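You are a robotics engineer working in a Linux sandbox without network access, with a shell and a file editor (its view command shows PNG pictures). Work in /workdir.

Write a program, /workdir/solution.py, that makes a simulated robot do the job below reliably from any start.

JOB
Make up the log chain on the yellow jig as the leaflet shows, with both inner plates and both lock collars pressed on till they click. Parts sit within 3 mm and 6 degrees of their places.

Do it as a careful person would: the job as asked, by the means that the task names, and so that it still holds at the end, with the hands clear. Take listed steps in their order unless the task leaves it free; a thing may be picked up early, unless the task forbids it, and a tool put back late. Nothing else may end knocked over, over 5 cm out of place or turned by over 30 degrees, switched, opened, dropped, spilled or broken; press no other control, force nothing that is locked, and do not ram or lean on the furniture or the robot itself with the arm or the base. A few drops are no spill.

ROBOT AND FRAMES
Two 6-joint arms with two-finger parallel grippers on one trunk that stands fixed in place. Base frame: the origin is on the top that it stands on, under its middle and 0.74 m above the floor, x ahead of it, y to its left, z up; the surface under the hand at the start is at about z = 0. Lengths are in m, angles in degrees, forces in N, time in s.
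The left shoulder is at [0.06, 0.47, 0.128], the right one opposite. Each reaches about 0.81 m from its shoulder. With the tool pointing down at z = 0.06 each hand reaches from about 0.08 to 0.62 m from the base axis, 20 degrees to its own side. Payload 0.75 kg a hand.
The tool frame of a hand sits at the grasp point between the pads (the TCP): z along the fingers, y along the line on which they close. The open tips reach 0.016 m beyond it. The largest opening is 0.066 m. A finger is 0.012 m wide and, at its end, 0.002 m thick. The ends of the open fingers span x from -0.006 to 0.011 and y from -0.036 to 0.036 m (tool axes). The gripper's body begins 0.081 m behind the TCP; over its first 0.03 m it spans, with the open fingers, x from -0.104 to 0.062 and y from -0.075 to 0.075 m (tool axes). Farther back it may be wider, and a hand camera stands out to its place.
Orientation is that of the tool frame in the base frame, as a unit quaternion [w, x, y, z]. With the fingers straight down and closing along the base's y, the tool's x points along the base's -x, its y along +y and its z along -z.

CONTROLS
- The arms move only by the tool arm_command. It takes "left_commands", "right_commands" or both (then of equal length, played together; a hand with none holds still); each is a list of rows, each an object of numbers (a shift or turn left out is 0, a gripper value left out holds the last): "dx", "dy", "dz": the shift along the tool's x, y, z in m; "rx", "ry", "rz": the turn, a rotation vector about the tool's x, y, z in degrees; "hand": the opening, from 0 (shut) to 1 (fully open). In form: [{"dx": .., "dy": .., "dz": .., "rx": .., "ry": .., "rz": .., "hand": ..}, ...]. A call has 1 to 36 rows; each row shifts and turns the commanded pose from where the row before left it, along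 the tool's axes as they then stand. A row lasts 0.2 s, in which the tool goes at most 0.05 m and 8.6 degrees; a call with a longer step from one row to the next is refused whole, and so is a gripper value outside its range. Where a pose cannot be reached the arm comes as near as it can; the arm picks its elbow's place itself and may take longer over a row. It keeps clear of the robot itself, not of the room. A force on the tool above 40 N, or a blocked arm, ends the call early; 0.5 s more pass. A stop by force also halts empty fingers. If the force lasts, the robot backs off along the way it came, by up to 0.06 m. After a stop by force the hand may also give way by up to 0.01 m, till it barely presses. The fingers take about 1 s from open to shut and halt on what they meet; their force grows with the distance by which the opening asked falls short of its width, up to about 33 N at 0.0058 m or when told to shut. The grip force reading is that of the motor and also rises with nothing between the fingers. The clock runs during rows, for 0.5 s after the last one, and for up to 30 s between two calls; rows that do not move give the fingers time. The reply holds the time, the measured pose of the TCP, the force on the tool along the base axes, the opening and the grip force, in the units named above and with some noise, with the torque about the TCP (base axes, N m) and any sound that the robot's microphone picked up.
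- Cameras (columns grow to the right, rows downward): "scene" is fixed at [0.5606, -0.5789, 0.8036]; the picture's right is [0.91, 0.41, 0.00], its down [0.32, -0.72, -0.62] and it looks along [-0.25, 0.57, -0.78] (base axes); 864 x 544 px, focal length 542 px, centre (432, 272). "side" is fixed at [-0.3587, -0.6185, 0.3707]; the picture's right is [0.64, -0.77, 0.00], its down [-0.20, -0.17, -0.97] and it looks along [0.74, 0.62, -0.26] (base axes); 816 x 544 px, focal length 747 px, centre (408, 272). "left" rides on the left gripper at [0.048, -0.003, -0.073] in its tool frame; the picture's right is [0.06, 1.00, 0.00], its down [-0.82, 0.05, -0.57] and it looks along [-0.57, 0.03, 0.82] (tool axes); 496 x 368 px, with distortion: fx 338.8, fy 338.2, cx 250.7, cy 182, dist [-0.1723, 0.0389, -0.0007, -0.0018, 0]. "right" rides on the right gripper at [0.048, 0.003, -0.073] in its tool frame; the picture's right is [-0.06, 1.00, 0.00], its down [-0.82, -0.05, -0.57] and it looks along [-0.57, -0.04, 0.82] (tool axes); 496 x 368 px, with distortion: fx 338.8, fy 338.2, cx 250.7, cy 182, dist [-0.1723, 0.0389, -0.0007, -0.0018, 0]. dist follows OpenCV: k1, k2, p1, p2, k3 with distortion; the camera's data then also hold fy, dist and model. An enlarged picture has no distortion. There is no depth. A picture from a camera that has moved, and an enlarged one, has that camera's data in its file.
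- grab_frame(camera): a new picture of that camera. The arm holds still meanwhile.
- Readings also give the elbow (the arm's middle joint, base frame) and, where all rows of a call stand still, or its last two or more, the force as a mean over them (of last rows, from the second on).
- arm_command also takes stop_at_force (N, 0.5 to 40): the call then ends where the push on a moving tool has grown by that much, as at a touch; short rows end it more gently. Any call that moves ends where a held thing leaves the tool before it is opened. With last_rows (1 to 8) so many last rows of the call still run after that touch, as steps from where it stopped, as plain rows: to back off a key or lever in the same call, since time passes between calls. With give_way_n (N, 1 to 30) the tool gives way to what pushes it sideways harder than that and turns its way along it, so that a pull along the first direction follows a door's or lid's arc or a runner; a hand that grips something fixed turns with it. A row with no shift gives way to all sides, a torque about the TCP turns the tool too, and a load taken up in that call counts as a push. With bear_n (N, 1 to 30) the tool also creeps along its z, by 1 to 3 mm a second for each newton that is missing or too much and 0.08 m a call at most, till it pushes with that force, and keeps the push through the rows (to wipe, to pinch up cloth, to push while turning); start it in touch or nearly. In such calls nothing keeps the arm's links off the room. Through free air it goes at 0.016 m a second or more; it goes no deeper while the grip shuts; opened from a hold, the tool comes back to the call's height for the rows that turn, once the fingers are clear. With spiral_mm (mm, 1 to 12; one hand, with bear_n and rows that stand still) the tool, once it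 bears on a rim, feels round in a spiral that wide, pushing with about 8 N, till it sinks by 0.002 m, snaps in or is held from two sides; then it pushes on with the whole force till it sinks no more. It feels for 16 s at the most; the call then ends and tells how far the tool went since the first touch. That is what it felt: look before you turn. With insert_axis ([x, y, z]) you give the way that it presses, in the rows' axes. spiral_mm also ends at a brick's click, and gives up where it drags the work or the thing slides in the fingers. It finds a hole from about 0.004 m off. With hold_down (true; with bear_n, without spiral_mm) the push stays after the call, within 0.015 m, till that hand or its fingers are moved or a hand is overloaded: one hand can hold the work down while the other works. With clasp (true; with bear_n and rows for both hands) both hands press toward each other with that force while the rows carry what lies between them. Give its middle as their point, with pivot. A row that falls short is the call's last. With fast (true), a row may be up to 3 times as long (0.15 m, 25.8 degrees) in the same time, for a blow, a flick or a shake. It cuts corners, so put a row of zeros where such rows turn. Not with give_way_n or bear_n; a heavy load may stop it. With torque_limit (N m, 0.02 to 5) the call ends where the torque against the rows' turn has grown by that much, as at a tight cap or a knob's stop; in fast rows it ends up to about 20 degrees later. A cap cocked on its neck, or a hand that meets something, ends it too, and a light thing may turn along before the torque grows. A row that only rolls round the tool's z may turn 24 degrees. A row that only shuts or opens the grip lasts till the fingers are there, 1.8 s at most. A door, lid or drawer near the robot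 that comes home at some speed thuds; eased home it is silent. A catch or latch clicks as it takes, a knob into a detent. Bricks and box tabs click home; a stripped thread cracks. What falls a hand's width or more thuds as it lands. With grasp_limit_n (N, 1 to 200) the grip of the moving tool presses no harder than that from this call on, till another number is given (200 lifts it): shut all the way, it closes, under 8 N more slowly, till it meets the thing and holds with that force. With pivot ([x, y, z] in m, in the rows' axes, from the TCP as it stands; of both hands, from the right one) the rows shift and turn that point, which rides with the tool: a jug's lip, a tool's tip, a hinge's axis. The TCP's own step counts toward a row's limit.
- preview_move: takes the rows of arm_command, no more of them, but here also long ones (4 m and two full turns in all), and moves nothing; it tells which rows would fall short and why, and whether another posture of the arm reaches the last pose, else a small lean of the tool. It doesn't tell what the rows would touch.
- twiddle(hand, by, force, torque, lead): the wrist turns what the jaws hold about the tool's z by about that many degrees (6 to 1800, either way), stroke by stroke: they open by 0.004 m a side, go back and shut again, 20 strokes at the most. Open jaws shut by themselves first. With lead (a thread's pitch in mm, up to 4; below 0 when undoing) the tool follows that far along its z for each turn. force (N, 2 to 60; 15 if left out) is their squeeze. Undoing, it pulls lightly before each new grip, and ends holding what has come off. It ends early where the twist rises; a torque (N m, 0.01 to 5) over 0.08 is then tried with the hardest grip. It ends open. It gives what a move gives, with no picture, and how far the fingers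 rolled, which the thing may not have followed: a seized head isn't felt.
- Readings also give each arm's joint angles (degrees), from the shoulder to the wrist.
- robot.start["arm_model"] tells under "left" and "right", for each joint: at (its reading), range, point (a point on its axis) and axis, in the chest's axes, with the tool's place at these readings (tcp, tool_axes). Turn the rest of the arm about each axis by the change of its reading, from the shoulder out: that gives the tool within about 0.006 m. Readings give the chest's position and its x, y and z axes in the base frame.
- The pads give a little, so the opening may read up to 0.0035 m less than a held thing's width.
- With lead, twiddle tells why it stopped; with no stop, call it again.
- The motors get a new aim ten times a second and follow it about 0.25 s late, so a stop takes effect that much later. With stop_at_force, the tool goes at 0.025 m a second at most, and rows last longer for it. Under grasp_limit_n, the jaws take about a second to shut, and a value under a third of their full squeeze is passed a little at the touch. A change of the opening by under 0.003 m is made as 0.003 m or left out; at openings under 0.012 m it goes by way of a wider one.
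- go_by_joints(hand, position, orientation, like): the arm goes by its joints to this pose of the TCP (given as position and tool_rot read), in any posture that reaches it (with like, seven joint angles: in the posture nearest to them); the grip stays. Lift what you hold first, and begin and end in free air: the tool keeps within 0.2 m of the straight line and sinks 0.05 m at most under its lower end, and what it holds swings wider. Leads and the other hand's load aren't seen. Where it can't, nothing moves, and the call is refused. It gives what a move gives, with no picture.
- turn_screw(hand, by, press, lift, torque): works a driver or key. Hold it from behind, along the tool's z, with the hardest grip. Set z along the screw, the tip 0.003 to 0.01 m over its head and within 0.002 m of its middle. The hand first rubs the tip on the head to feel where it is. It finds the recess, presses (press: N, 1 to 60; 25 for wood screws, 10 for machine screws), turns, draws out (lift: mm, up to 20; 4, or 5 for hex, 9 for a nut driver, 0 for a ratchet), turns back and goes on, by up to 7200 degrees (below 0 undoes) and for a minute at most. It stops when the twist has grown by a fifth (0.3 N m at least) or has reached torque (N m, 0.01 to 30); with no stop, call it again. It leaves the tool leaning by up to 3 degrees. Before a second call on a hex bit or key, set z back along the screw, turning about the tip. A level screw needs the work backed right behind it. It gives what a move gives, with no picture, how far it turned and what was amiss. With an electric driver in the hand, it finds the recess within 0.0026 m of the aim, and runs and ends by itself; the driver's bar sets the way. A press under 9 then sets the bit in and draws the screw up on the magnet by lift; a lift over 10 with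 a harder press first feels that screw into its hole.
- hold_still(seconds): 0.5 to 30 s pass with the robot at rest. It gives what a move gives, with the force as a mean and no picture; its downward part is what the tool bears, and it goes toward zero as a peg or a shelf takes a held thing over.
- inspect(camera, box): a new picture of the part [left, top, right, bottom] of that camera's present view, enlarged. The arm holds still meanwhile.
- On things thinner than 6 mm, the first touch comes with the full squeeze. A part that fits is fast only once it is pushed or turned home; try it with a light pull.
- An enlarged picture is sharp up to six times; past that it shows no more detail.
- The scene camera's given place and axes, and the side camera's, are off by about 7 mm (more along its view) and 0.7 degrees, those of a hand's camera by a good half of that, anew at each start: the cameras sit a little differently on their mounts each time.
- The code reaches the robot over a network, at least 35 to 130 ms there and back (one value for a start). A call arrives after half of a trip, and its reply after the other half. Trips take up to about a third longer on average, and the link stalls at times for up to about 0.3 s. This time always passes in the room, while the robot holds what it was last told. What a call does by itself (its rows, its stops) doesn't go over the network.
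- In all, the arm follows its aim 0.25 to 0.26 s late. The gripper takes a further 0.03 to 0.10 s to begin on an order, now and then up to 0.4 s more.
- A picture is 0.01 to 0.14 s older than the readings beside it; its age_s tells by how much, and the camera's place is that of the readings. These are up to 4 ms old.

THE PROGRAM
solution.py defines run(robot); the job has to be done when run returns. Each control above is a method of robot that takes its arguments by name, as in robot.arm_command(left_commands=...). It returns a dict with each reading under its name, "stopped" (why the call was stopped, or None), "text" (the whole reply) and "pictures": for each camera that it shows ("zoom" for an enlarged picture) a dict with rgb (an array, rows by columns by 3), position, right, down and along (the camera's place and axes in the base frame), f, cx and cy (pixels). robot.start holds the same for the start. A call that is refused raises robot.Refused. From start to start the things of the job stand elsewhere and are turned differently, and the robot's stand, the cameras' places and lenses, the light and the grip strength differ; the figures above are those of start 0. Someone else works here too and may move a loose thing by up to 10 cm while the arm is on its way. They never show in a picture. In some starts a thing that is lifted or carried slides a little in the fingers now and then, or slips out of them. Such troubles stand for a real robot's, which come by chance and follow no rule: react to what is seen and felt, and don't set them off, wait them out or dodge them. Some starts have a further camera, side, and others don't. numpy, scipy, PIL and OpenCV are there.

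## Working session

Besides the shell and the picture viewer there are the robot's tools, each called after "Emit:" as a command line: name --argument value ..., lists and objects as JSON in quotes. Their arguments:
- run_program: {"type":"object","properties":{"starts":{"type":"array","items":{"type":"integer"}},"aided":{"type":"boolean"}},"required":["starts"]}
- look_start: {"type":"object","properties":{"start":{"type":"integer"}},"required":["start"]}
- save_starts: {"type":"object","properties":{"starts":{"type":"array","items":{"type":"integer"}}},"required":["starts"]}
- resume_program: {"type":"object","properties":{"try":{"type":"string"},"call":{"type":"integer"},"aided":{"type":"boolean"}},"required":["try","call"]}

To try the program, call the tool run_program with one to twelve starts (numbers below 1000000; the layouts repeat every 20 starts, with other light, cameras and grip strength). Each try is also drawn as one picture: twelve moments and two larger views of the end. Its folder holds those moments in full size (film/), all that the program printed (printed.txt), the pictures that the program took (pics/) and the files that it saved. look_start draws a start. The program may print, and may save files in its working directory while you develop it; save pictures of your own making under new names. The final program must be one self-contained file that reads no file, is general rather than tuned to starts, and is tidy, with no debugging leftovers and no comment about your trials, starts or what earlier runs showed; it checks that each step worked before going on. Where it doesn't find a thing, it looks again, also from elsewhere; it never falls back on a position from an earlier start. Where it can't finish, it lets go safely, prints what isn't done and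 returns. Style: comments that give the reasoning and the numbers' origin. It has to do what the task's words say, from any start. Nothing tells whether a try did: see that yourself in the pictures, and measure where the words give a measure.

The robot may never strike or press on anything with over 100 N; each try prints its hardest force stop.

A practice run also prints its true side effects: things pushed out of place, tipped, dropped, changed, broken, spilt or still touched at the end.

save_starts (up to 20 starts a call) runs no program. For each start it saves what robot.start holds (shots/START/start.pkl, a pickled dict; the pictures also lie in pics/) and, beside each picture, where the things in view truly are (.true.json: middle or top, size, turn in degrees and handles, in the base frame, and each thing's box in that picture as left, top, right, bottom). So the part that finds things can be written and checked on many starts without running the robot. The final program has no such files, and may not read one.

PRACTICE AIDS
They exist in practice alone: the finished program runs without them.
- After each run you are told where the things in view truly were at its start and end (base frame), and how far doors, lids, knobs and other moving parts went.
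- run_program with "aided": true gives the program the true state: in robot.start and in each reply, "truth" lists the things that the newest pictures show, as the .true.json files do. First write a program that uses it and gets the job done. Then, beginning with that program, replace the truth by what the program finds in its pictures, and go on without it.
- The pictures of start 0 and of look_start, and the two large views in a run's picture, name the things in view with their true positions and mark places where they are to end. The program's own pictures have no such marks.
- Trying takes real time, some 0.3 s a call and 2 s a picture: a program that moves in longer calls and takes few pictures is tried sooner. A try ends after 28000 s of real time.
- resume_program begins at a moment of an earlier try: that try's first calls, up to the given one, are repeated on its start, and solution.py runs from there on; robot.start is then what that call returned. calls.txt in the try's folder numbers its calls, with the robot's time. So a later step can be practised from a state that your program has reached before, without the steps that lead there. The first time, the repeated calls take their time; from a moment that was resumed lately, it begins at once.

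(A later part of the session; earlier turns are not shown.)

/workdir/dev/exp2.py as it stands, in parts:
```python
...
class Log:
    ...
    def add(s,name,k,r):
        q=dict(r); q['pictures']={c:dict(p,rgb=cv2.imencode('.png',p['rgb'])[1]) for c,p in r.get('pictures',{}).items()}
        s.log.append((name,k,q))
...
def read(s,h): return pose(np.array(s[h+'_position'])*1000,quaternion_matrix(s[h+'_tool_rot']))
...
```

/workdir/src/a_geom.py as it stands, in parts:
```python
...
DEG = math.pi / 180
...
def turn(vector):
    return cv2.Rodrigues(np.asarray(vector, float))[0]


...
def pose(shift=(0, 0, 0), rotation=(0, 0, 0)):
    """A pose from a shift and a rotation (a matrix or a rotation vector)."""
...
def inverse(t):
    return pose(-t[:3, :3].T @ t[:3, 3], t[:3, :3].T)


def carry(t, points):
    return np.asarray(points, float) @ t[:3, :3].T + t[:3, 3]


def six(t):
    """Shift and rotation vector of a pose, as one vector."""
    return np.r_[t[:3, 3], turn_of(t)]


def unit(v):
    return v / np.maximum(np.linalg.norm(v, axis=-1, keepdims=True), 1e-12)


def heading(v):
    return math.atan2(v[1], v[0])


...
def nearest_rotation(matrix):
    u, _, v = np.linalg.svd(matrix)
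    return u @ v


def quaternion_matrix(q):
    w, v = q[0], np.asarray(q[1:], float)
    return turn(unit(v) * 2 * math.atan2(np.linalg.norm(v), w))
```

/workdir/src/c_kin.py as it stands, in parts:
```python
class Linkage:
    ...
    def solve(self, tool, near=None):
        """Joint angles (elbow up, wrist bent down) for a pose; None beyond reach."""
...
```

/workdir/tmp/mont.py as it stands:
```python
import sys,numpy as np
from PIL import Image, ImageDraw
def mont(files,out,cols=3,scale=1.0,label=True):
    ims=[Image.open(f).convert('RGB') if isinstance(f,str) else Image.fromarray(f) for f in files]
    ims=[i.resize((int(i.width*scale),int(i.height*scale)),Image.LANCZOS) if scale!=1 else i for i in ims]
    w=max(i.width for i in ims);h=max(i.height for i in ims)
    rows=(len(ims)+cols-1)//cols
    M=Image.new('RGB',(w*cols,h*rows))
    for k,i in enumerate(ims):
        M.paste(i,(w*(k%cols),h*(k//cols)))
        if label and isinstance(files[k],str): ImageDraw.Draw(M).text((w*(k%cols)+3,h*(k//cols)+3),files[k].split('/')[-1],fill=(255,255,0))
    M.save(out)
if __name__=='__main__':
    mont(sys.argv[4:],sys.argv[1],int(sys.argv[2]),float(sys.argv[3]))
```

```bash
cd /workdir; ls runs; P=$(ls -d runs/005*)/pics; F=($(ls $P/*zoom.png)); echo ${#F[@]}; python3 tmp/mont.py tmp/a.png 4 0.8 ${F[@]:0:8} ${F[@]:40:4}
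```

```text
002_start8
003_start8
004_start8
005_start1
005_start7
005_start8
88
```

View /workdir/tmp/a.png

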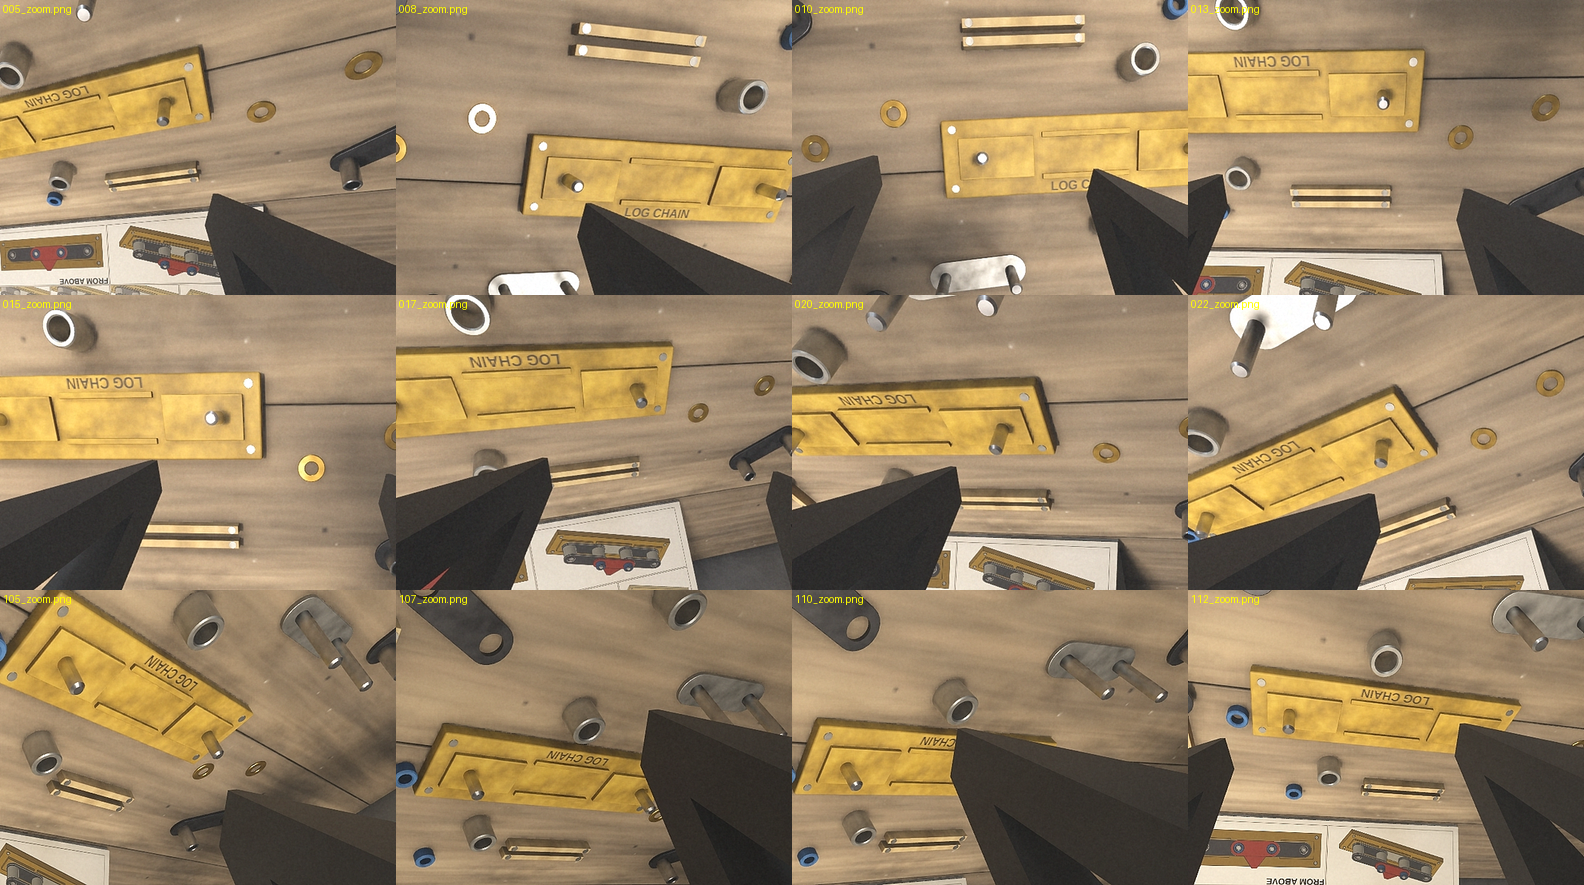

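```bash
cd /workdir; python3 - <<'E'
import pickle
log=pickle.load(open('runs/005_start8/log.pkl','rb'))
for i,(n,k,r) in enumerate(log):
    if r.get('stopped'): print(i,log[i-2][2]['left_joint angles'],log[i-2][2]['left_position']);print(r['text'][:700])
E
```

```text
41 [47.7, -10.8, 0.0, 94.9, -15.5, 74.0, -130.5] [0.3499, 0.228, 0.2865]
clock: 87.9
left_position: [0.2235, 0.299, 0.3178]
left_tool_rot: [0.238, 0.411, 0.879, 0.045]
left_force: [-0.5, 0.1, -0.5]
left_wrist_torque: [0.06, 0.02, 0.07]
left_gripper_width: 0.066
left_grasp_force: 0.0
left_joint angles: [63.8, -34.9, 0.0, 108.3, -20.9, 87.7, 10.9]
left_elbow: [0.006, 0.58, 0.4079]
right_position: [0.2483, -0.4202, 0.2485]
right_tool_rot: [-0.002, 0.001, 1.0, 0.007]
right_force: [0.3, 0.3, -1.2]
right_wrist_torque: [0.02, -0.01, -0.03]
right_gripper_width: 0.066
right_grasp_force: 0.1
right_joint angles: [13.9, -31.0, 0.0, 114.8, 0.9, 96.3, 14.1]
right_elbow: [-0.0399, -0.495, 0.4159]
left joints allow a turn about the tool's z of: [180.0, -160.0]
the left upper arm
43 [63.8, -34.9, 0.0, 108.3, -20.9, 87.7, 10.9] [0.2235, 0.299, 0.3178]
clock: 89.1
left_position: [0.2233, 0.3058, 0.2974]
left_tool_rot: [0.207, 0.462, 0.862, 0.028]
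left_force: [1.9, 2.1, -3.2]
left_wrist_torque: [-0.01, 0.03, -0.08]
left_gripper_width: 0.066
left_grasp_force: 0.1
left_joint angles: [57.3, -36.2, 0.0, 111.8, -14.3, 84.9, -0.3]
left_elbow: [-0.01, 0.579, 0.405]
right_position: [0.2484, -0.4201, 0.2485]
right_tool_rot: [-0.002, 0.001, 1.0, 0.008]
right_force: [0.7, 1.0, 1.3]
right_wrist_torque: [-0.02, 0.02, -0.01]
right_gripper_width: 0.066
right_grasp_force: 0.0
right_joint angles: [13.9, -31.0, 0.0, 114.8, 0.9, 96.3, 14.1]
right_elbow: [-0.0399, -0.495, 0.4159]
left joints allow a turn about the tool's z of: [170.0, -170.0]
the left upper ar
```

```bash
cd /workdir; cat > src/b_vision.py <<'E'
class Shape:
    """A rigid thing in its own frame: convex solids with upright round holes
    (to tell what hides what) and the edges that a picture shows of it."""

    def __init__(self):
        self.solids, self.tubes = [], []
        self.points, self.tangents = np.empty((0, 3)), np.empty((0, 3))
        self.corners = np.empty((0, 3))

    def solid(self, corners, holes=()):
        planes = np.unique(ConvexHull(corners).equations.round(4), axis=0)
        middle = corners.mean(axis=0)
        self.solids.append((planes, holes, middle, np.linalg.norm(corners - middle, axis=1).max()))
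        self.corners = np.vstack([self.corners, corners])
        return self

    def edge(self, line):
        """Sample a polyline about every mm; short ones more densely."""
        line = np.asarray(line, float)
        steps = np.diff(line, axis=0)
        run = np.r_[0, np.cumsum(np.linalg.norm(steps, axis=1))]
        count = max(round(run[-1]), min(48, round(3 * run[-1])))
        at = (np.arange(count) + 0.5) / count * run[-1]
        i = np.searchsorted(run, at) - 1
        self.points = np.vstack([self.points, line[i] + unit(steps[i]) * (at - run[i])[:, None]])
        self.tangents = np.vstack([self.tangents, unit(steps[i])])
        return self

    def loop(self, outline, z):
        return self.edge(raised(np.vstack([outline, outline[:1]]), z))

    def slab(self, outline, bottom, top, holes=()):
        self.solid(np.vstack([raised(outline, bottom), raised(outline, top)]), holes)
        for z in (bottom, top):
            self.loop(outline, z)
            for x, y, radius in holes:
                self.loop(circle(x, y, radius), z)
        return self

    def turned(self, x, radius, bottom, top, bevel, foot_bevel=0, bore=0, bore_bevel=0):
        """A pin or ring round the upright line through (x, 0)."""
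        rims = [(radius, bottom + foot_bevel), (radius, top - bevel), (radius - bevel, top)]
        self.solid(np.vstack([raised(circle(x, 0, r, 20), z) for r, z in rims]), [(x, 0, bore)] if bore else ())
        if bore:
            rims += [(bore + bore_bevel, top), (bore, top - bore_bevel), (bore, bottom + bore_bevel)]
        for r, z in rims:
            self.loop(circle(x, 0, r), z)
        self.tubes.append((x, radius, bottom + foot_bevel, top - bevel))
        return self

    def edges_from(self, eye):
        """Edge points and tangents, with the flanks of round pieces as seen from the eye."""
        points, tangents = [self.points], [self.tangents]
        for x, radius, bottom, top in self.tubes:
            away = eye[:2] - (x, 0)
            spread = math.acos(min(1, radius / max(np.linalg.norm(away), 1e-6)))
            heights = np.linspace(bottom, top, 26)[1:-1] if top - bottom > 5 else np.empty(0)
            for angle in (heading(away) - spread, heading(away) + spread):
                points.append(np.outer(heights, Z) + (x + radius * math.cos(angle), radius * math.sin(angle), 0))
                tangents.append(np.tile(Z, (len(heights), 1)))
        return np.vstack(points), np.vstack(tangents)

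    def hides(self, points, eye, margin=-0.08):
        """Which of the lines from the points to the eye pass through the shape.
        The solids are taken a hair smaller, so that none hides its own edges."""
        hidden = np.zeros(len(points), bool)
        rays = eye - points
        for planes, holes, middle, radius in self.solids:
            share = np.clip(np.sum((middle - points) * rays, axis=1) / np.sum(rays * rays, axis=1), 0, 1)
            near = np.flatnonzero(~hidden & (np.linalg.norm(points + share[:, None] * rays - middle, axis=1)
                                             < radius + max(margin, 0)))
            if not len(near):
                continue
            height = points[near] @ planes[:, :3].T + planes[:, 3] - margin
            slope = rays[near] @ planes[:, :3].T
            slope[np.abs(slope) < 1e-9] = 1e-9
            crossing = -height / slope
            enter = np.maximum(np.where(slope < 0, crossing, 0).max(axis=1), 0)
            leave = np.minimum(np.where(slope > 0, crossing, 1).min(axis=1), 1)
            hit = enter < leave
            for x, y, bore in holes:
                ends = [np.linalg.norm(points[near, :2] + t[:, None] * rays[near, :2] - (x, y), axis=1)
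                        for t in (enter, leave)]
                hit &= np.maximum(*ends) > bore - margin
            hidden[near[hit]] = True
        return hidden


def circle(x, y, radius, sides=48):
    angles = np.arange(sides) * 2 * math.pi / sides
    return np.c_[x + radius * np.cos(angles), y + radius * np.sin(angles)]


def rectangle(x0, x1, y0, y1):
    return np.array([[x0, y0], [x1, y0], [x1, y1], [x0, y1]], float)


def stadium(half_pitch, radius, sides=10):
    angles = np.linspace(-math.pi / 2, math.pi / 2, sides + 1)
    end = np.c_[half_pitch + radius * np.cos(angles), radius * np.sin(angles)]
    return np.vstack([end, -end])


def raised(outline, z):
    return np.c_[outline, np.full(len(outline), float(z))]


def sureness(shift, degrees):
    """The information matrix of a pose with these standard deviations."""
    return np.diag(1 / np.r_[np.ones(3) * shift, np.ones(3) * degrees * DEG] ** 2)


class Body:
    """A shape at a pose."""

    def __init__(self, shape, at):
        self.shape, self.pose = shape, at

    def hides(self, points, eye, **how):
        back = inverse(self.pose)
        return self.shape.hides(carry(back, points), carry(back, eye), **how)


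class View:
    """An undistorted picture and the pose of its camera (x right, y down, z along)."""

    def __init__(self, picture, at):
        self.rgb, self.pose = picture["rgb"], at
        # Pixel centres lie at half numbers in the camera's data, at whole ones in the array.
        self.f, self.centre = picture["f"], np.array([picture["cx"], picture["cy"]]) - 0.5
        self.size = np.array(self.rgb.shape[1::-1])
        smooth = cv2.GaussianBlur(self.rgb.astype(np.float32), (0, 0), 0.7)
        self.gx = cv2.Sobel(smooth, cv2.CV_32F, 1, 0, scale=1 / 8)
        self.gy = cv2.Sobel(smooth, cv2.CV_32F, 0, 1, scale=1 / 8)
        # Most of a picture is flat, so the median gradient measures its grain.
        self.grain = max(float(np.median(np.linalg.norm(self.gx[::3, ::3], axis=2))), 0.5)
        self.blinds = []                     # bodies that only hide: the fingers

    def project(self, points):
        local = carry(inverse(self.pose), points)
        return local[..., :2] / np.maximum(local[..., 2:], 1) * self.f + self.centre

    def rays(self, pixels):
        flat = (np.asarray(pixels, float) - self.centre) / self.f
        return np.concatenate([flat, np.ones_like(flat[..., :1])], axis=-1) @ self.pose[:3, :3].T

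    def on_level(self, pixels, z):
        rays = self.rays(pixels)
        return self.pose[:3, 3] + rays * ((z - self.pose[2, 3]) / rays[..., 2:])

    def holds(self, pixels, border=3):
        return np.all((pixels > border) & (pixels < self.size - 1 - border), axis=-1)

    def visible_edges(self, body, scene, spacing=5):
        """Points of the body's edges that the camera can see, about so many pixels
        apart: in the body's frame, in the picture, and their normals there."""
        eye = self.pose[:3, 3]
        own_eye = carry(inverse(body.pose), eye)
        points, tangents = body.shape.edges_from(own_eye)
        every = max(1, round(spacing * np.linalg.norm(own_eye) / self.f))
        points, tangents = points[::every], tangents[::every]
        world = carry(body.pose, points)
        pixels = self.project(world)
        seen = np.flatnonzero(self.holds(pixels))
        for other in [body] + [b for b in scene if b is not body]:
            seen = seen[~other.hides(world[seen], eye)]
        for blind in self.blinds:
            seen = seen[~blind.hides(world[seen], eye, margin=0.6)]
        along = unit(self.project(carry(body.pose, points[seen] + 0.1 * tangents[seen])) - pixels[seen])
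        return points[seen], pixels[seen], along[:, ::-1] * (1, -1)

    def contrast(self, pixels, normals, reach):
        """How steeply the colour changes across an edge, in units of the grain,
        at each half pixel along its normal."""
        offsets = np.arange(-2 * reach, 2 * reach + 1) / 2
        along = normals[:, ::-1] * (-1, 1)
        line = pixels[:, None] + offsets[:, None] * normals[:, None]
        gx = gy = 0
        for shift in (-2, 0, 2):
            where = (line + shift * along[:, None]).astype(np.float32)
            gx = gx + cv2.remap(self.gx, where, None, cv2.INTER_CUBIC) / 3
            gy = gy + cv2.remap(self.gy, where, None, cv2.INTER_CUBIC) / 3
        across, lengthwise = (np.linalg.norm(gx * d[:, None, :1] + gy * d[:, None, 1:], axis=2)
                              for d in (normals, along))
        return offsets, across / self.grain, lengthwise / self.grain

    def edge_candidates(self, pixels, normals, reach):
        """For each point the four likeliest edges along its normal: offset and weight."""
        offsets, across, lengthwise = self.contrast(pixels, normals, reach)
        before, peak, after = across[:, :-2], across[:, 1:-1], across[:, 2:]
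        found = (peak > before) & (peak >= after)
        where = offsets[1:-1] + 0.25 * (after - before) / np.maximum(2 * peak - before - after, 1e-6) * found
        # An edge counts half at 2.5 grains, and less if it runs across the model's.
        strength = np.maximum(peak - 1.5 * lengthwise[:, 1:-1], 0) * found
        weight = strength ** 3 / (strength ** 3 + 2.5 ** 3)
        best = np.argsort(-weight * np.exp(-(where / reach) ** 2), axis=1)[:, :4]
        return np.take_along_axis(where, best, 1), np.take_along_axis(weight, best, 1)

    def support(self, body, scene):
        """The share of the body's visible edge points that lie on an edge, and their number."""
        _, pixels, normals = self.visible_edges(body, scene)
        if not len(pixels):
            return 0.0, 0
        where, weight = self.edge_candidates(pixels, normals, 3)
        return float(np.max(weight * np.exp(-0.5 * (where / 0.9) ** 2), axis=1).mean()), len(pixels)

    def fit(self, scene, free, reaches=(8, 3), used=None):
        """Move what is free until the edges of the bodies in `used` (default: the
        scene) lie on the picture's. `free` maps a body, or this view for its camera,
        to the information matrix of its present pose. Returns the information
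        that the picture alone gave, six rows for each of `free` in turn."""
        start = {thing: thing.pose.copy() for thing in free}
        columns = {thing: slice(6 * i, 6 * i + 6) for i, thing in enumerate(free)}
        prior = np.zeros((6 * len(free),) * 2)
        for thing, information in free.items():
            prior[columns[thing], columns[thing]] = information
        gained = np.zeros_like(prior)
        for reach in reaches:
            slopes, wheres, weights = [], [], []
            for body in scene if used is None else used:
                if body not in free and self not in free:
                    continue
                points, pixels, normals = self.visible_edges(body, scene)
                if not len(points):
                    continue
                to_camera = inverse(self.pose) @ body.pose
                local = carry(to_camera, points)
                pull = np.c_[normals, -np.sum(normals * local[:, :2], axis=1) / local[:, 2]] * self.f / local[:, 2:]
                slope = np.zeros((len(points), len(prior)))
                if self in free:
                    slope[:, columns[self]] = -np.c_[pull, np.cross(local, pull)]
                if body in free:
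                    own = pull @ to_camera[:3, :3]
                    slope[:, columns[body]] = np.c_[own, np.cross(points, own)]
                where, weight = self.edge_candidates(pixels, normals, reach)
                slopes.append(slope), wheres.append(where), weights.append(weight)
            if not slopes:
                break
            slope, where, weight = np.vstack(slopes), np.vstack(wheres), np.vstack(weights)
            drift = np.concatenate([six(inverse(start[thing]) @ thing.pose) for thing in free])
            step = np.zeros(len(prior))
            # Each point is shared out among its candidates, ever more narrowly.
            for width in np.geomspace(reach / 2, max(0.6, reach / 8), 12):
                share = weight * np.exp(-0.5 * ((where - (slope @ step)[:, None]) / width) ** 2)
                share /= share.sum(axis=1, keepdims=True) + 0.25
                # Neighbouring points err together, so each counts as good to twice the width.
                share /= (2 * width) ** 2
                gained = slope.T @ (slope * share.sum(axis=1)[:, None])
                step = np.linalg.solve(gained + prior, slope.T @ np.sum(share * where, axis=1) - prior @ drift)
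            for thing in free:
                thing.pose = thing.pose @ pose(step[columns[thing]][:3], step[columns[thing]][3:])
        return gained


E
cat > dev/tools.py <<'E'
import pickle,glob,os,sys
np.set_printoptions(precision=2,suppress=True,linewidth=200)
def load(run):
    log=pickle.load(open(run+'/log.pkl','rb'))
    for n,k,r in log:
        for p in r.get('pictures',{}).values():
            if 'rgb' in p and p['rgb'].ndim!=3: p['rgb']=cv2.imdecode(p['rgb'],1)
    return log
def given(p): return pose(np.array(p['position'])*1000,nearest_rotation(np.c_[p['right'],p['down'],p['along']]))
def overlay(v,scene,s=1,spacing=4,text=''):
    im=cv2.resize(v.rgb,None,fx=s,fy=s,interpolation=cv2.INTER_CUBIC).copy()
    for b in list(scene):
        _,px,nn=v.visible_edges(b,scene,spacing)
        if not len(px): continue
        wh,w=v.edge_candidates(px,nn,3); g=np.max(w*np.exp(-.5*(wh/.9)**2),axis=1)
        for p,x in zip((px+.5)*s-.5,g): cv2.circle(im,(int(p[0]*16),int(p[1]*16)),int(10+3*s),(0,255,0) if x>.4 else (255,0,0),-1,16,4)
    cv2.putText(im,text,(3,14),0,.45,(255,255,0),1,16)
    return im
def sheet(ims,out,cols=4,scale=1):
    ims=[cv2.resize(i,None,fx=scale,fy=scale,interpolation=cv2.INTER_AREA) if scale!=1 else i for i in ims]
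    h=max(i.shape[0] for i in ims);w=max(i.shape[1] for i in ims);rows=-(-len(ims)//cols)
    M=np.zeros((h*rows,w*cols,3),np.uint8)
    for k,i in enumerate(ims): M[h*(k//cols):h*(k//cols)+i.shape[0],w*(k%cols):w*(k%cols)+i.shape[1]]=i
    cv2.imwrite(out,M[...,::-1])
def rectify(v,z,x0,x1,y0,y1,res):
    xs=np.arange(x1,x0,-res);ys=np.arange(y1,y0,-res)
    P=np.stack(np.broadcast_arrays(xs[:,None],ys[None],z),-1)
    return cv2.remap(v.rgb,v.project(P).astype(np.float32),None,cv2.INTER_CUBIC)
E
cat > tmp/t.py <<'E'
for f in ('src/a_geom.py','src/b_vision.py','src/c_kin.py','dev/tools.py'): exec(open(f).read())
log=load('runs/005_start8')
ims=[]
for i,(n,k,r) in enumerate(log):
    if n=='inspect' and k['camera']=='right':
        ims.append(r['pictures']['zoom']['rgb'].copy()); cv2.putText(ims[-1],str(i),(3,20),0,.7,(255,255,0),2)
sheet(ims[:24],'tmp/a.png',6,.6)
E
python3 tmp/t.py
```

```text
(no output)
```

View /workdir/tmp/a.png

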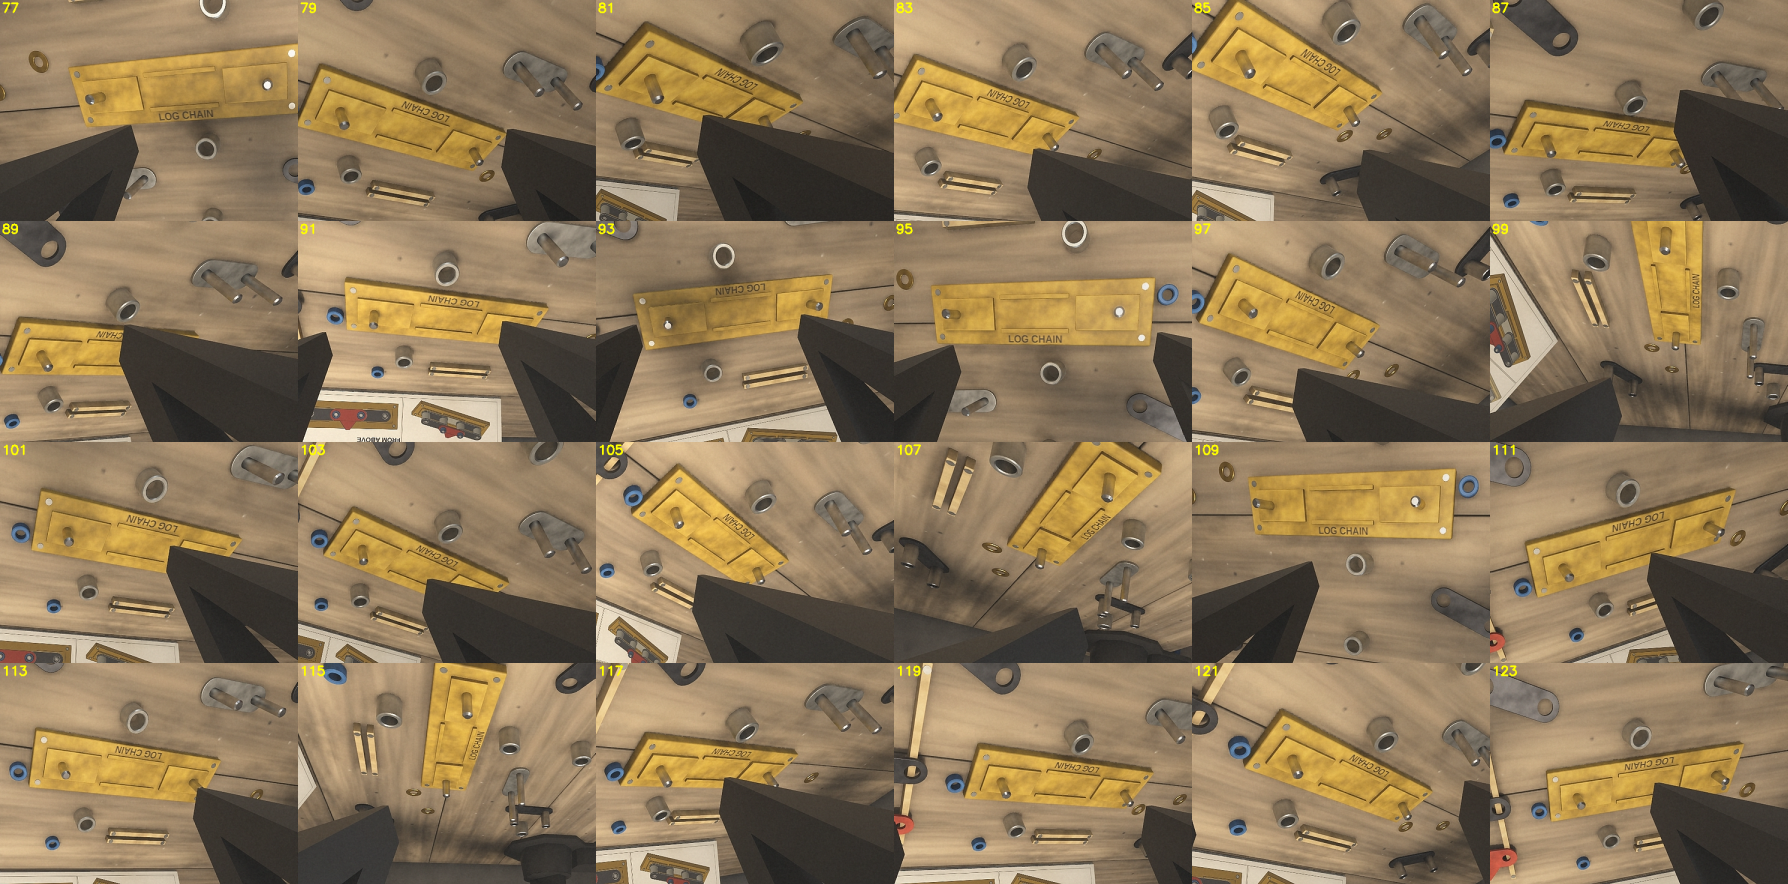

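```bash
cd /workdir; cat > tmp/t.py <<'E'
for f in ('src/a_geom.py','src/b_vision.py','src/c_kin.py','dev/tools.py'): exec(open(f).read())
log=load('runs/005_start8')
ims=[]
for p in (log[109][2]['pictures']['zoom'],log[0][2]['pictures']['scene']):
    v=View(p,given(p)); im=rectify(v,12,300,410,-110,210,0.2).copy()
    for y in range(-110,210,10): 
        u=int((210-y)/.2); cv2.line(im,(u,0),(u,20),(0,0,255)); cv2.putText(im,str(y),(u-10,32),0,.4,(0,0,255))
    for x in range(300,410,10):
        u=int((410-x)/.2); cv2.line(im,(0,u),(20,u),(0,0,255)); cv2.putText(im,str(x),(22,u+4),0,.4,(0,0,255))
    ims.append(im)
sheet(ims,'tmp/a.png',1)
E
python3 tmp/t.py
```

```text
(no output)
```

View /workdir/tmp/a.png

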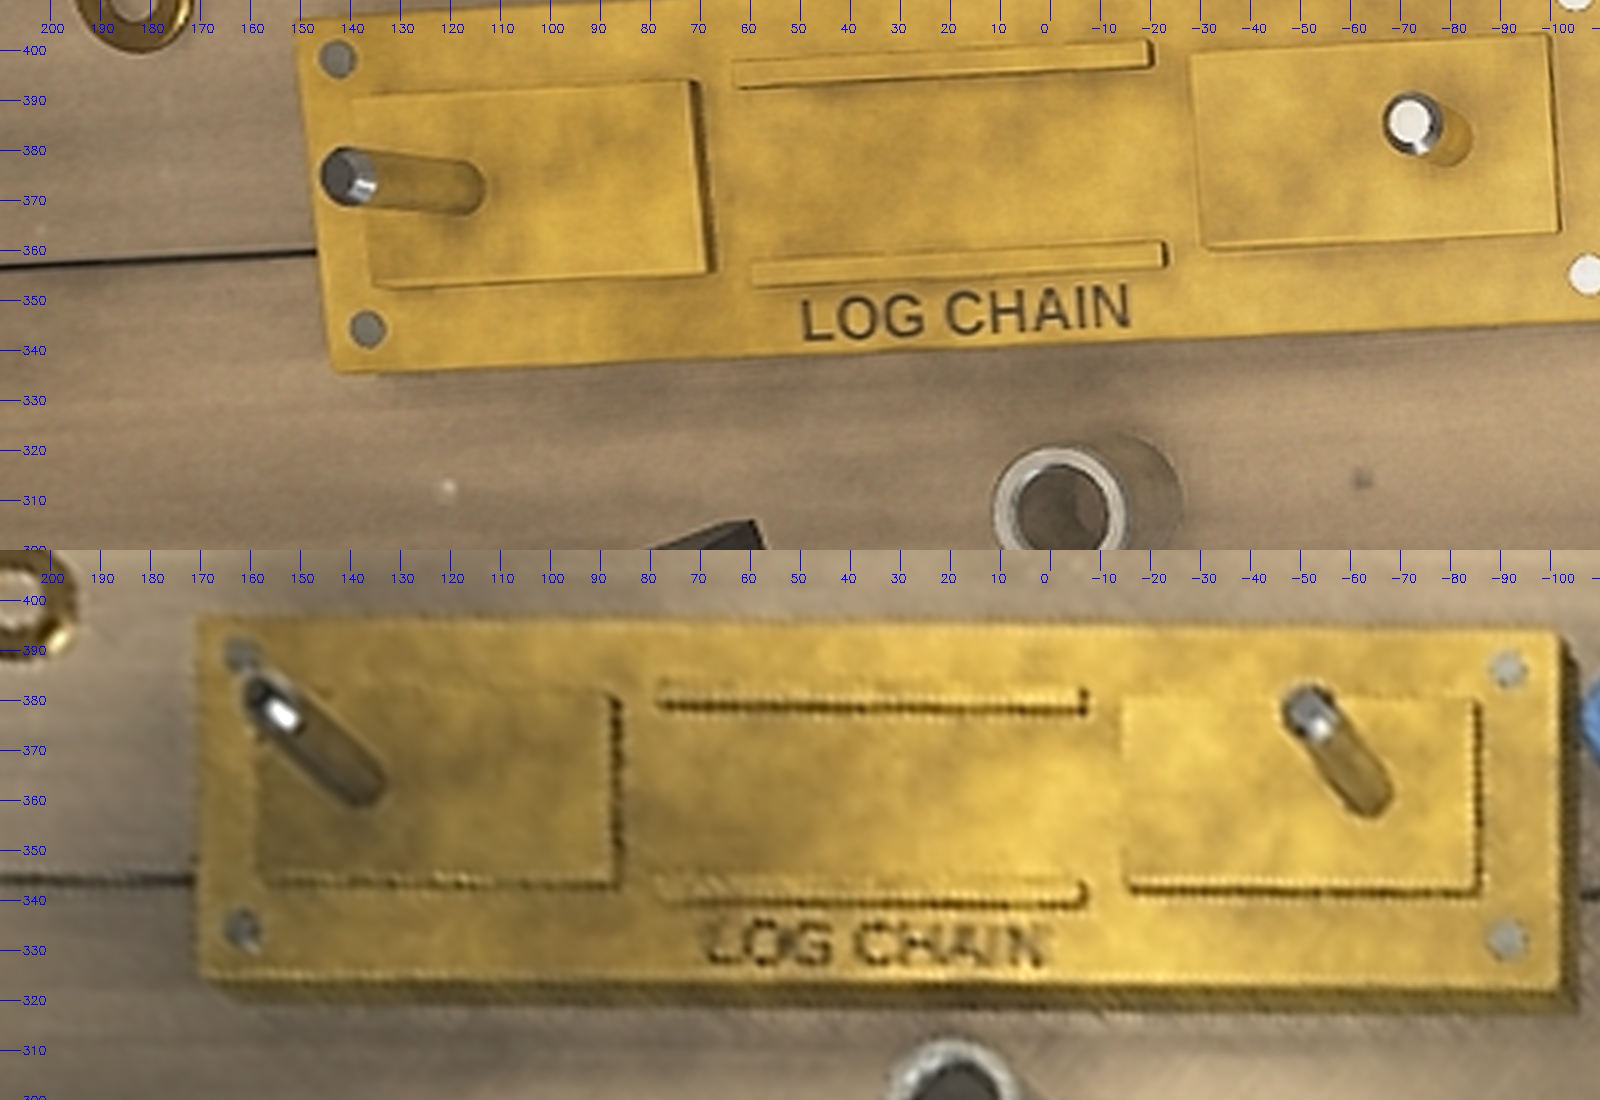

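```bash
cd /workdir; cat > dev/dims.py <<'E'
# joint fit of dimensions and poses
class Stable(Shape):
    counts=None; pos=0
    def edge(self,line):
        line=np.asarray(line,float);steps=np.diff(line,axis=0);L=np.linalg.norm(steps,axis=1);run=np.r_[0,np.cumsum(L)]
        if Stable.pos>=len(Stable.counts):
            count=max(round(run[-1]),min(48,round(3*run[-1])));at=(np.arange(count)+.5)/count*run[-1];i=np.searchsorted(run,at)-1
            Stable.counts.append((i,(at-run[i])/L[i]))
        i,fr=Stable.counts[Stable.pos];Stable.pos+=1
        self.points=np.vstack([self.points,line[i]+steps[i]*fr[:,None]]);self.tangents=np.vstack([self.tangents,unit(steps[i])]);return self
def build(make,D,cache,*a):
    Stable.counts=cache;Stable.pos=0;return make(D,*a)
def fit_dims(make,D,items,fixed=(),iters=4,reach=4,sd=1.0,prior=None,width=1.0):
    """items: list of (view, body, others, args). body pose is free; returns D"""
    keys=[k for k in D if k not in fixed];D0=dict(D)
    for it in range(iters):
        H=np.eye(len(keys))/sd**2;g=np.array([(D0[k]-D[k])/sd**2 for k in keys]);shp={}
        for v,b,others,args in items:
            if args not in shp:
                c=[];shp[args]=[build(make,D,c,*args)]+[build(make,{**D,k:D[k]+.01},c,*args) for k in keys]
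            S=shp[args];b.shape=S[0]
            pr=sureness(5,3) if prior is None else prior
            v.fit([b]+others,{b:pr},(reach,3),used=[b])
            eye=carry(inverse(b.pose),v.pose[:3,3]);allp=[s.edges_from(eye)[0] for s in S]
            pts,px,nn=v.visible_edges(b,[b]+others,3)
            if len(pts)<20: continue
            idx=np.argmin(((pts[:,None]-allp[0][None])**2).sum(2),1)
            Jd=np.stack([np.sum((v.project(carry(b.pose,a[idx]))-px)*nn,1)/.01 for a in allp[1:]],1)
            Jp=np.stack([np.sum((v.project(carry(b.pose@pose(e[:3],e[3:]),pts))-px)*nn,1)/e.sum() for e in np.diag([.01]*3+[1e-4]*3)],1)
            wh,w=v.edge_candidates(px,nn,reach);sh=w*np.exp(-.5*(wh/width)**2);sh/=sh.sum(1,keepdims=True)+.25
            W=sh.sum(1);r=(sh*wh).sum(1)
            A=Jp.T@(Jp*W[:,None])+pr;B=Jp.T@(Jd*W[:,None]);Ai=np.linalg.inv(A)
            H+=Jd.T@(Jd*W[:,None])-B.T@Ai@B;g+=Jd.T@r-B.T@Ai@(Jp.T@r)
        st=np.linalg.solve(H,g)*1.3
        for k,s in zip(keys,st): D[k]+=s
    sdv=np.sqrt(np.diag(np.linalg.inv(H)))
    print(' '.join(f'{k}={D[k]:.2f}({s:.2f})' for k,s in zip(keys,sdv)),'last step',np.abs(st).max().round(3))
    return D
def fingers_d(D,gap):
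    s=Stable();H=35
    for sg in (1,-1):
        y=gap/2+D['c']
        tip=np.array([[D['b'],y,16],[D['a'],y,16],[D['a'],y+D['t'],16],[D['b'],y+D['t'],16]])*[1,sg,1]
        back=np.array([[D['xb'],y+D['yi'],16-H],[D['xa'],y+D['yi2'],16-H],[D['xa2'],y+D['yo2'],16-H],[D['xb2'],y+D['yo'],16-H]])*[1,sg,1]
        s.solid(np.vstack([tip,tip+(back-tip)*2]))
        s.edge(np.vstack([tip,tip[:1]]))
        for a,b in zip(tip,back): s.edge([a,b])
    return s
def jig_d(D):
    s=Stable();h=D['h']
    s.slab(rectangle(-D['L'],D['L'],-D['W'],D['W']),0,h)
    for sg in (1,-1):
        s.slab(rectangle(sg*D['p0'],sg*D['p1'],-D['pw'],D['pw']),h,h+D['ph'])
        s.slab(rectangle(-D['rl'],D['rl'],sg*D['r0'],sg*D['r1']),h,h+D['rh'])
        s.turned(sg*D['px'],D['pr'],h+D['ph'],h+D['pt'],D['pb']);s.loop(circle(sg*D['px'],0,D['pr']-D['pb']),h+D['pt'])
        for sy in (1,-1): s.loop(circle(sg*D['sx'],sy*D['sy'],D['sr']),h+D['sh'])
    return s
def seek(v,b,scene,R,scales=(1,),rolls=(0,)):
    """coarse image-shift search by oriented edges; moves the body"""
    k=2 if R>30 else 1
    maps=[]
    for a in np.arange(8)*np.pi/8:
        ac=np.linalg.norm(v.gx*np.cos(a)+v.gy*np.sin(a),axis=2)/v.grain;le=np.linalg.norm(-v.gx*np.sin(a)+v.gy*np.cos(a),axis=2)/v.grain
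        s=np.maximum(ac-le,0);m=(s**2/(s**2+16)).astype(np.float32)
        m=cv2.GaussianBlur(cv2.dilate(m,np.ones((3,3))),(0,0),1.5*k);maps.append(np.pad(m,R+2,constant_values=.1))
    maps=np.array(maps);best=(-1,None);T0=b.pose.copy();C=v.pose
    for sc in scales:
      for ro in rolls:
        loc=inverse(C)@T0;loc[:3,3]*=sc;loc[:3,:3]=turn(unit(loc[:3,3])*ro)@loc[:3,:3];b.pose=C@loc
        _,px,nn=v.visible_edges(b,scene,6)
        if len(px)<10: continue
        o=np.round(np.arctan2(nn[:,1],nn[:,0])/(np.pi/8)).astype(int)%8;P=np.round(px).astype(int)+2
        acc=sum(maps[i,y:y+2*R+1:k,x:x+2*R+1:k] for i,(x,y) in zip(o,P))/len(P)
        y,x=np.unravel_index(acc.argmax(),acc.shape)
        if acc.max()>best[0]:
            c=v.project(b.pose[:3,3]);r0=unit(v.rays(c));r1=unit(v.rays(c+[x*k-R,y*k-R]))
            Q=turn(np.cross(r0,r1));e=C[:3,3];best=(acc.max(),pose(e-Q@e,Q)@b.pose)
    b.pose=T0 if best[1] is None else best[1]
    return best[0]
E
cat > tmp/f.py <<'E'
for f in ('src/a_geom.py','src/b_vision.py','src/c_kin.py','dev/tools.py','dev/dims.py'): exec(open(f).read())
import json
from PIL import Image
def pic(run,n):
    p=json.load(open(f'runs/{run}/pics/{n}.json'));p['rgb']=np.array(Image.open(f'runs/{run}/pics/{n}.png').convert('RGB'));return p
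def read(s,h): return pose(np.array(s[h+'_position'])*1000,quaternion_matrix(s[h+'_tool_rot']))
D=dict(a=-3,b=4.5,c=0,t=1.3,xb=10,xb2=10,xa=-16.5,xa2=-16.5,yi=3.6,yi2=3.6,yo=16.3,yo2=16.3)
items=[]
log=pickle.load(open('runs/004_start8/log.pkl','rb'))
ins=[i for i,x in enumerate(log) if x[0]=='inspect'][-5:]
for i,n,gap in zip(ins,('073','078','083','087','092'),(66,66,26.4,0,26.4)):
    p=pic('004_start8',n+'_zoom');v=View(p,given(p));b=Body(build(fingers_d,D,[],gap),read(log[i-2][2],'right'))
    print(seek(v,b,[b],100,(.85,.9,.95,1,1.05,1.1),np.arange(-8,9,2)*DEG));v.fit([b],{b:sureness(10,5)},(12,6));items.append((v,b,[],(gap,)))
ML=pose([47.9,-3.05,-72.7],np.array([-28.05,-26.5,83.63])*DEG)
for n,gap in (('013',66),('014',66),('017',26.4),('019',0)):
    p=pic('002_start8',n+'_zoom');v=View(p,ML.copy());b=Body(build(fingers_d,D,[],gap),np.eye(4))
    print(seek(v,b,[b],40,(.94,.97,1,1.03,1.06)));v.fit([b],{b:sureness(4,1)},(12,6));items.append((v,b,[],(gap,)))
D=fit_dims(fingers_d,D,items,iters=6,reach=10,sd=3,width=3,prior=sureness(5,1))
D=fit_dims(fingers_d,D,items,iters=6,reach=4,sd=3,prior=sureness(5,1))
for v,b,_,_ in items[5:]: e=six(b.pose);print(e[:3],e[3:]/DEG)
sheet([overlay(v,[b]) for v,b,_,_ in items],'tmp/a.png',3)
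E
time python3 tmp/f.py
```

```text
0.60359955
0.5539281
0.5849485
0.46441686
0.4262593
0.48283014
0.42278114
0.36357903
0.35613227
a=-5.94(1.01) b=3.81(1.01) c=-1.12(0.03) t=1.16(0.04) xb=11.51(1.01) xb2=11.13(1.01) xa=-16.17(1.01) xa2=-17.85(1.01) yi=3.74(0.04) yi2=3.12(0.03) yo=18.04(0.12) yo2=16.69(0.06) last step 0.401
a=-5.93(1.01) b=3.73(1.00) c=-1.20(0.03) t=1.38(0.04) xb=11.44(1.00) xb2=11.33(1.01) xa=-17.18(1.01) xa2=-18.14(1.01) yi=3.89(0.04) yi2=3.47(0.04) yo=18.24(0.11) yo2=16.63(0.06) last step 0.031
[ 0.98 -2.73  0.59] [0.11 1.73 0.31]
[ 0.9  -2.74  0.53] [0.18 2.32 0.34]
[  8.03  -1.45 -14.7 ] [-0.11  2.08  0.67]
[ 0.7  -2.87  1.24] [-0.05  2.3  -0.13]
real	0m3.784s
user	0m3.618s
sys	0m0.230s
```

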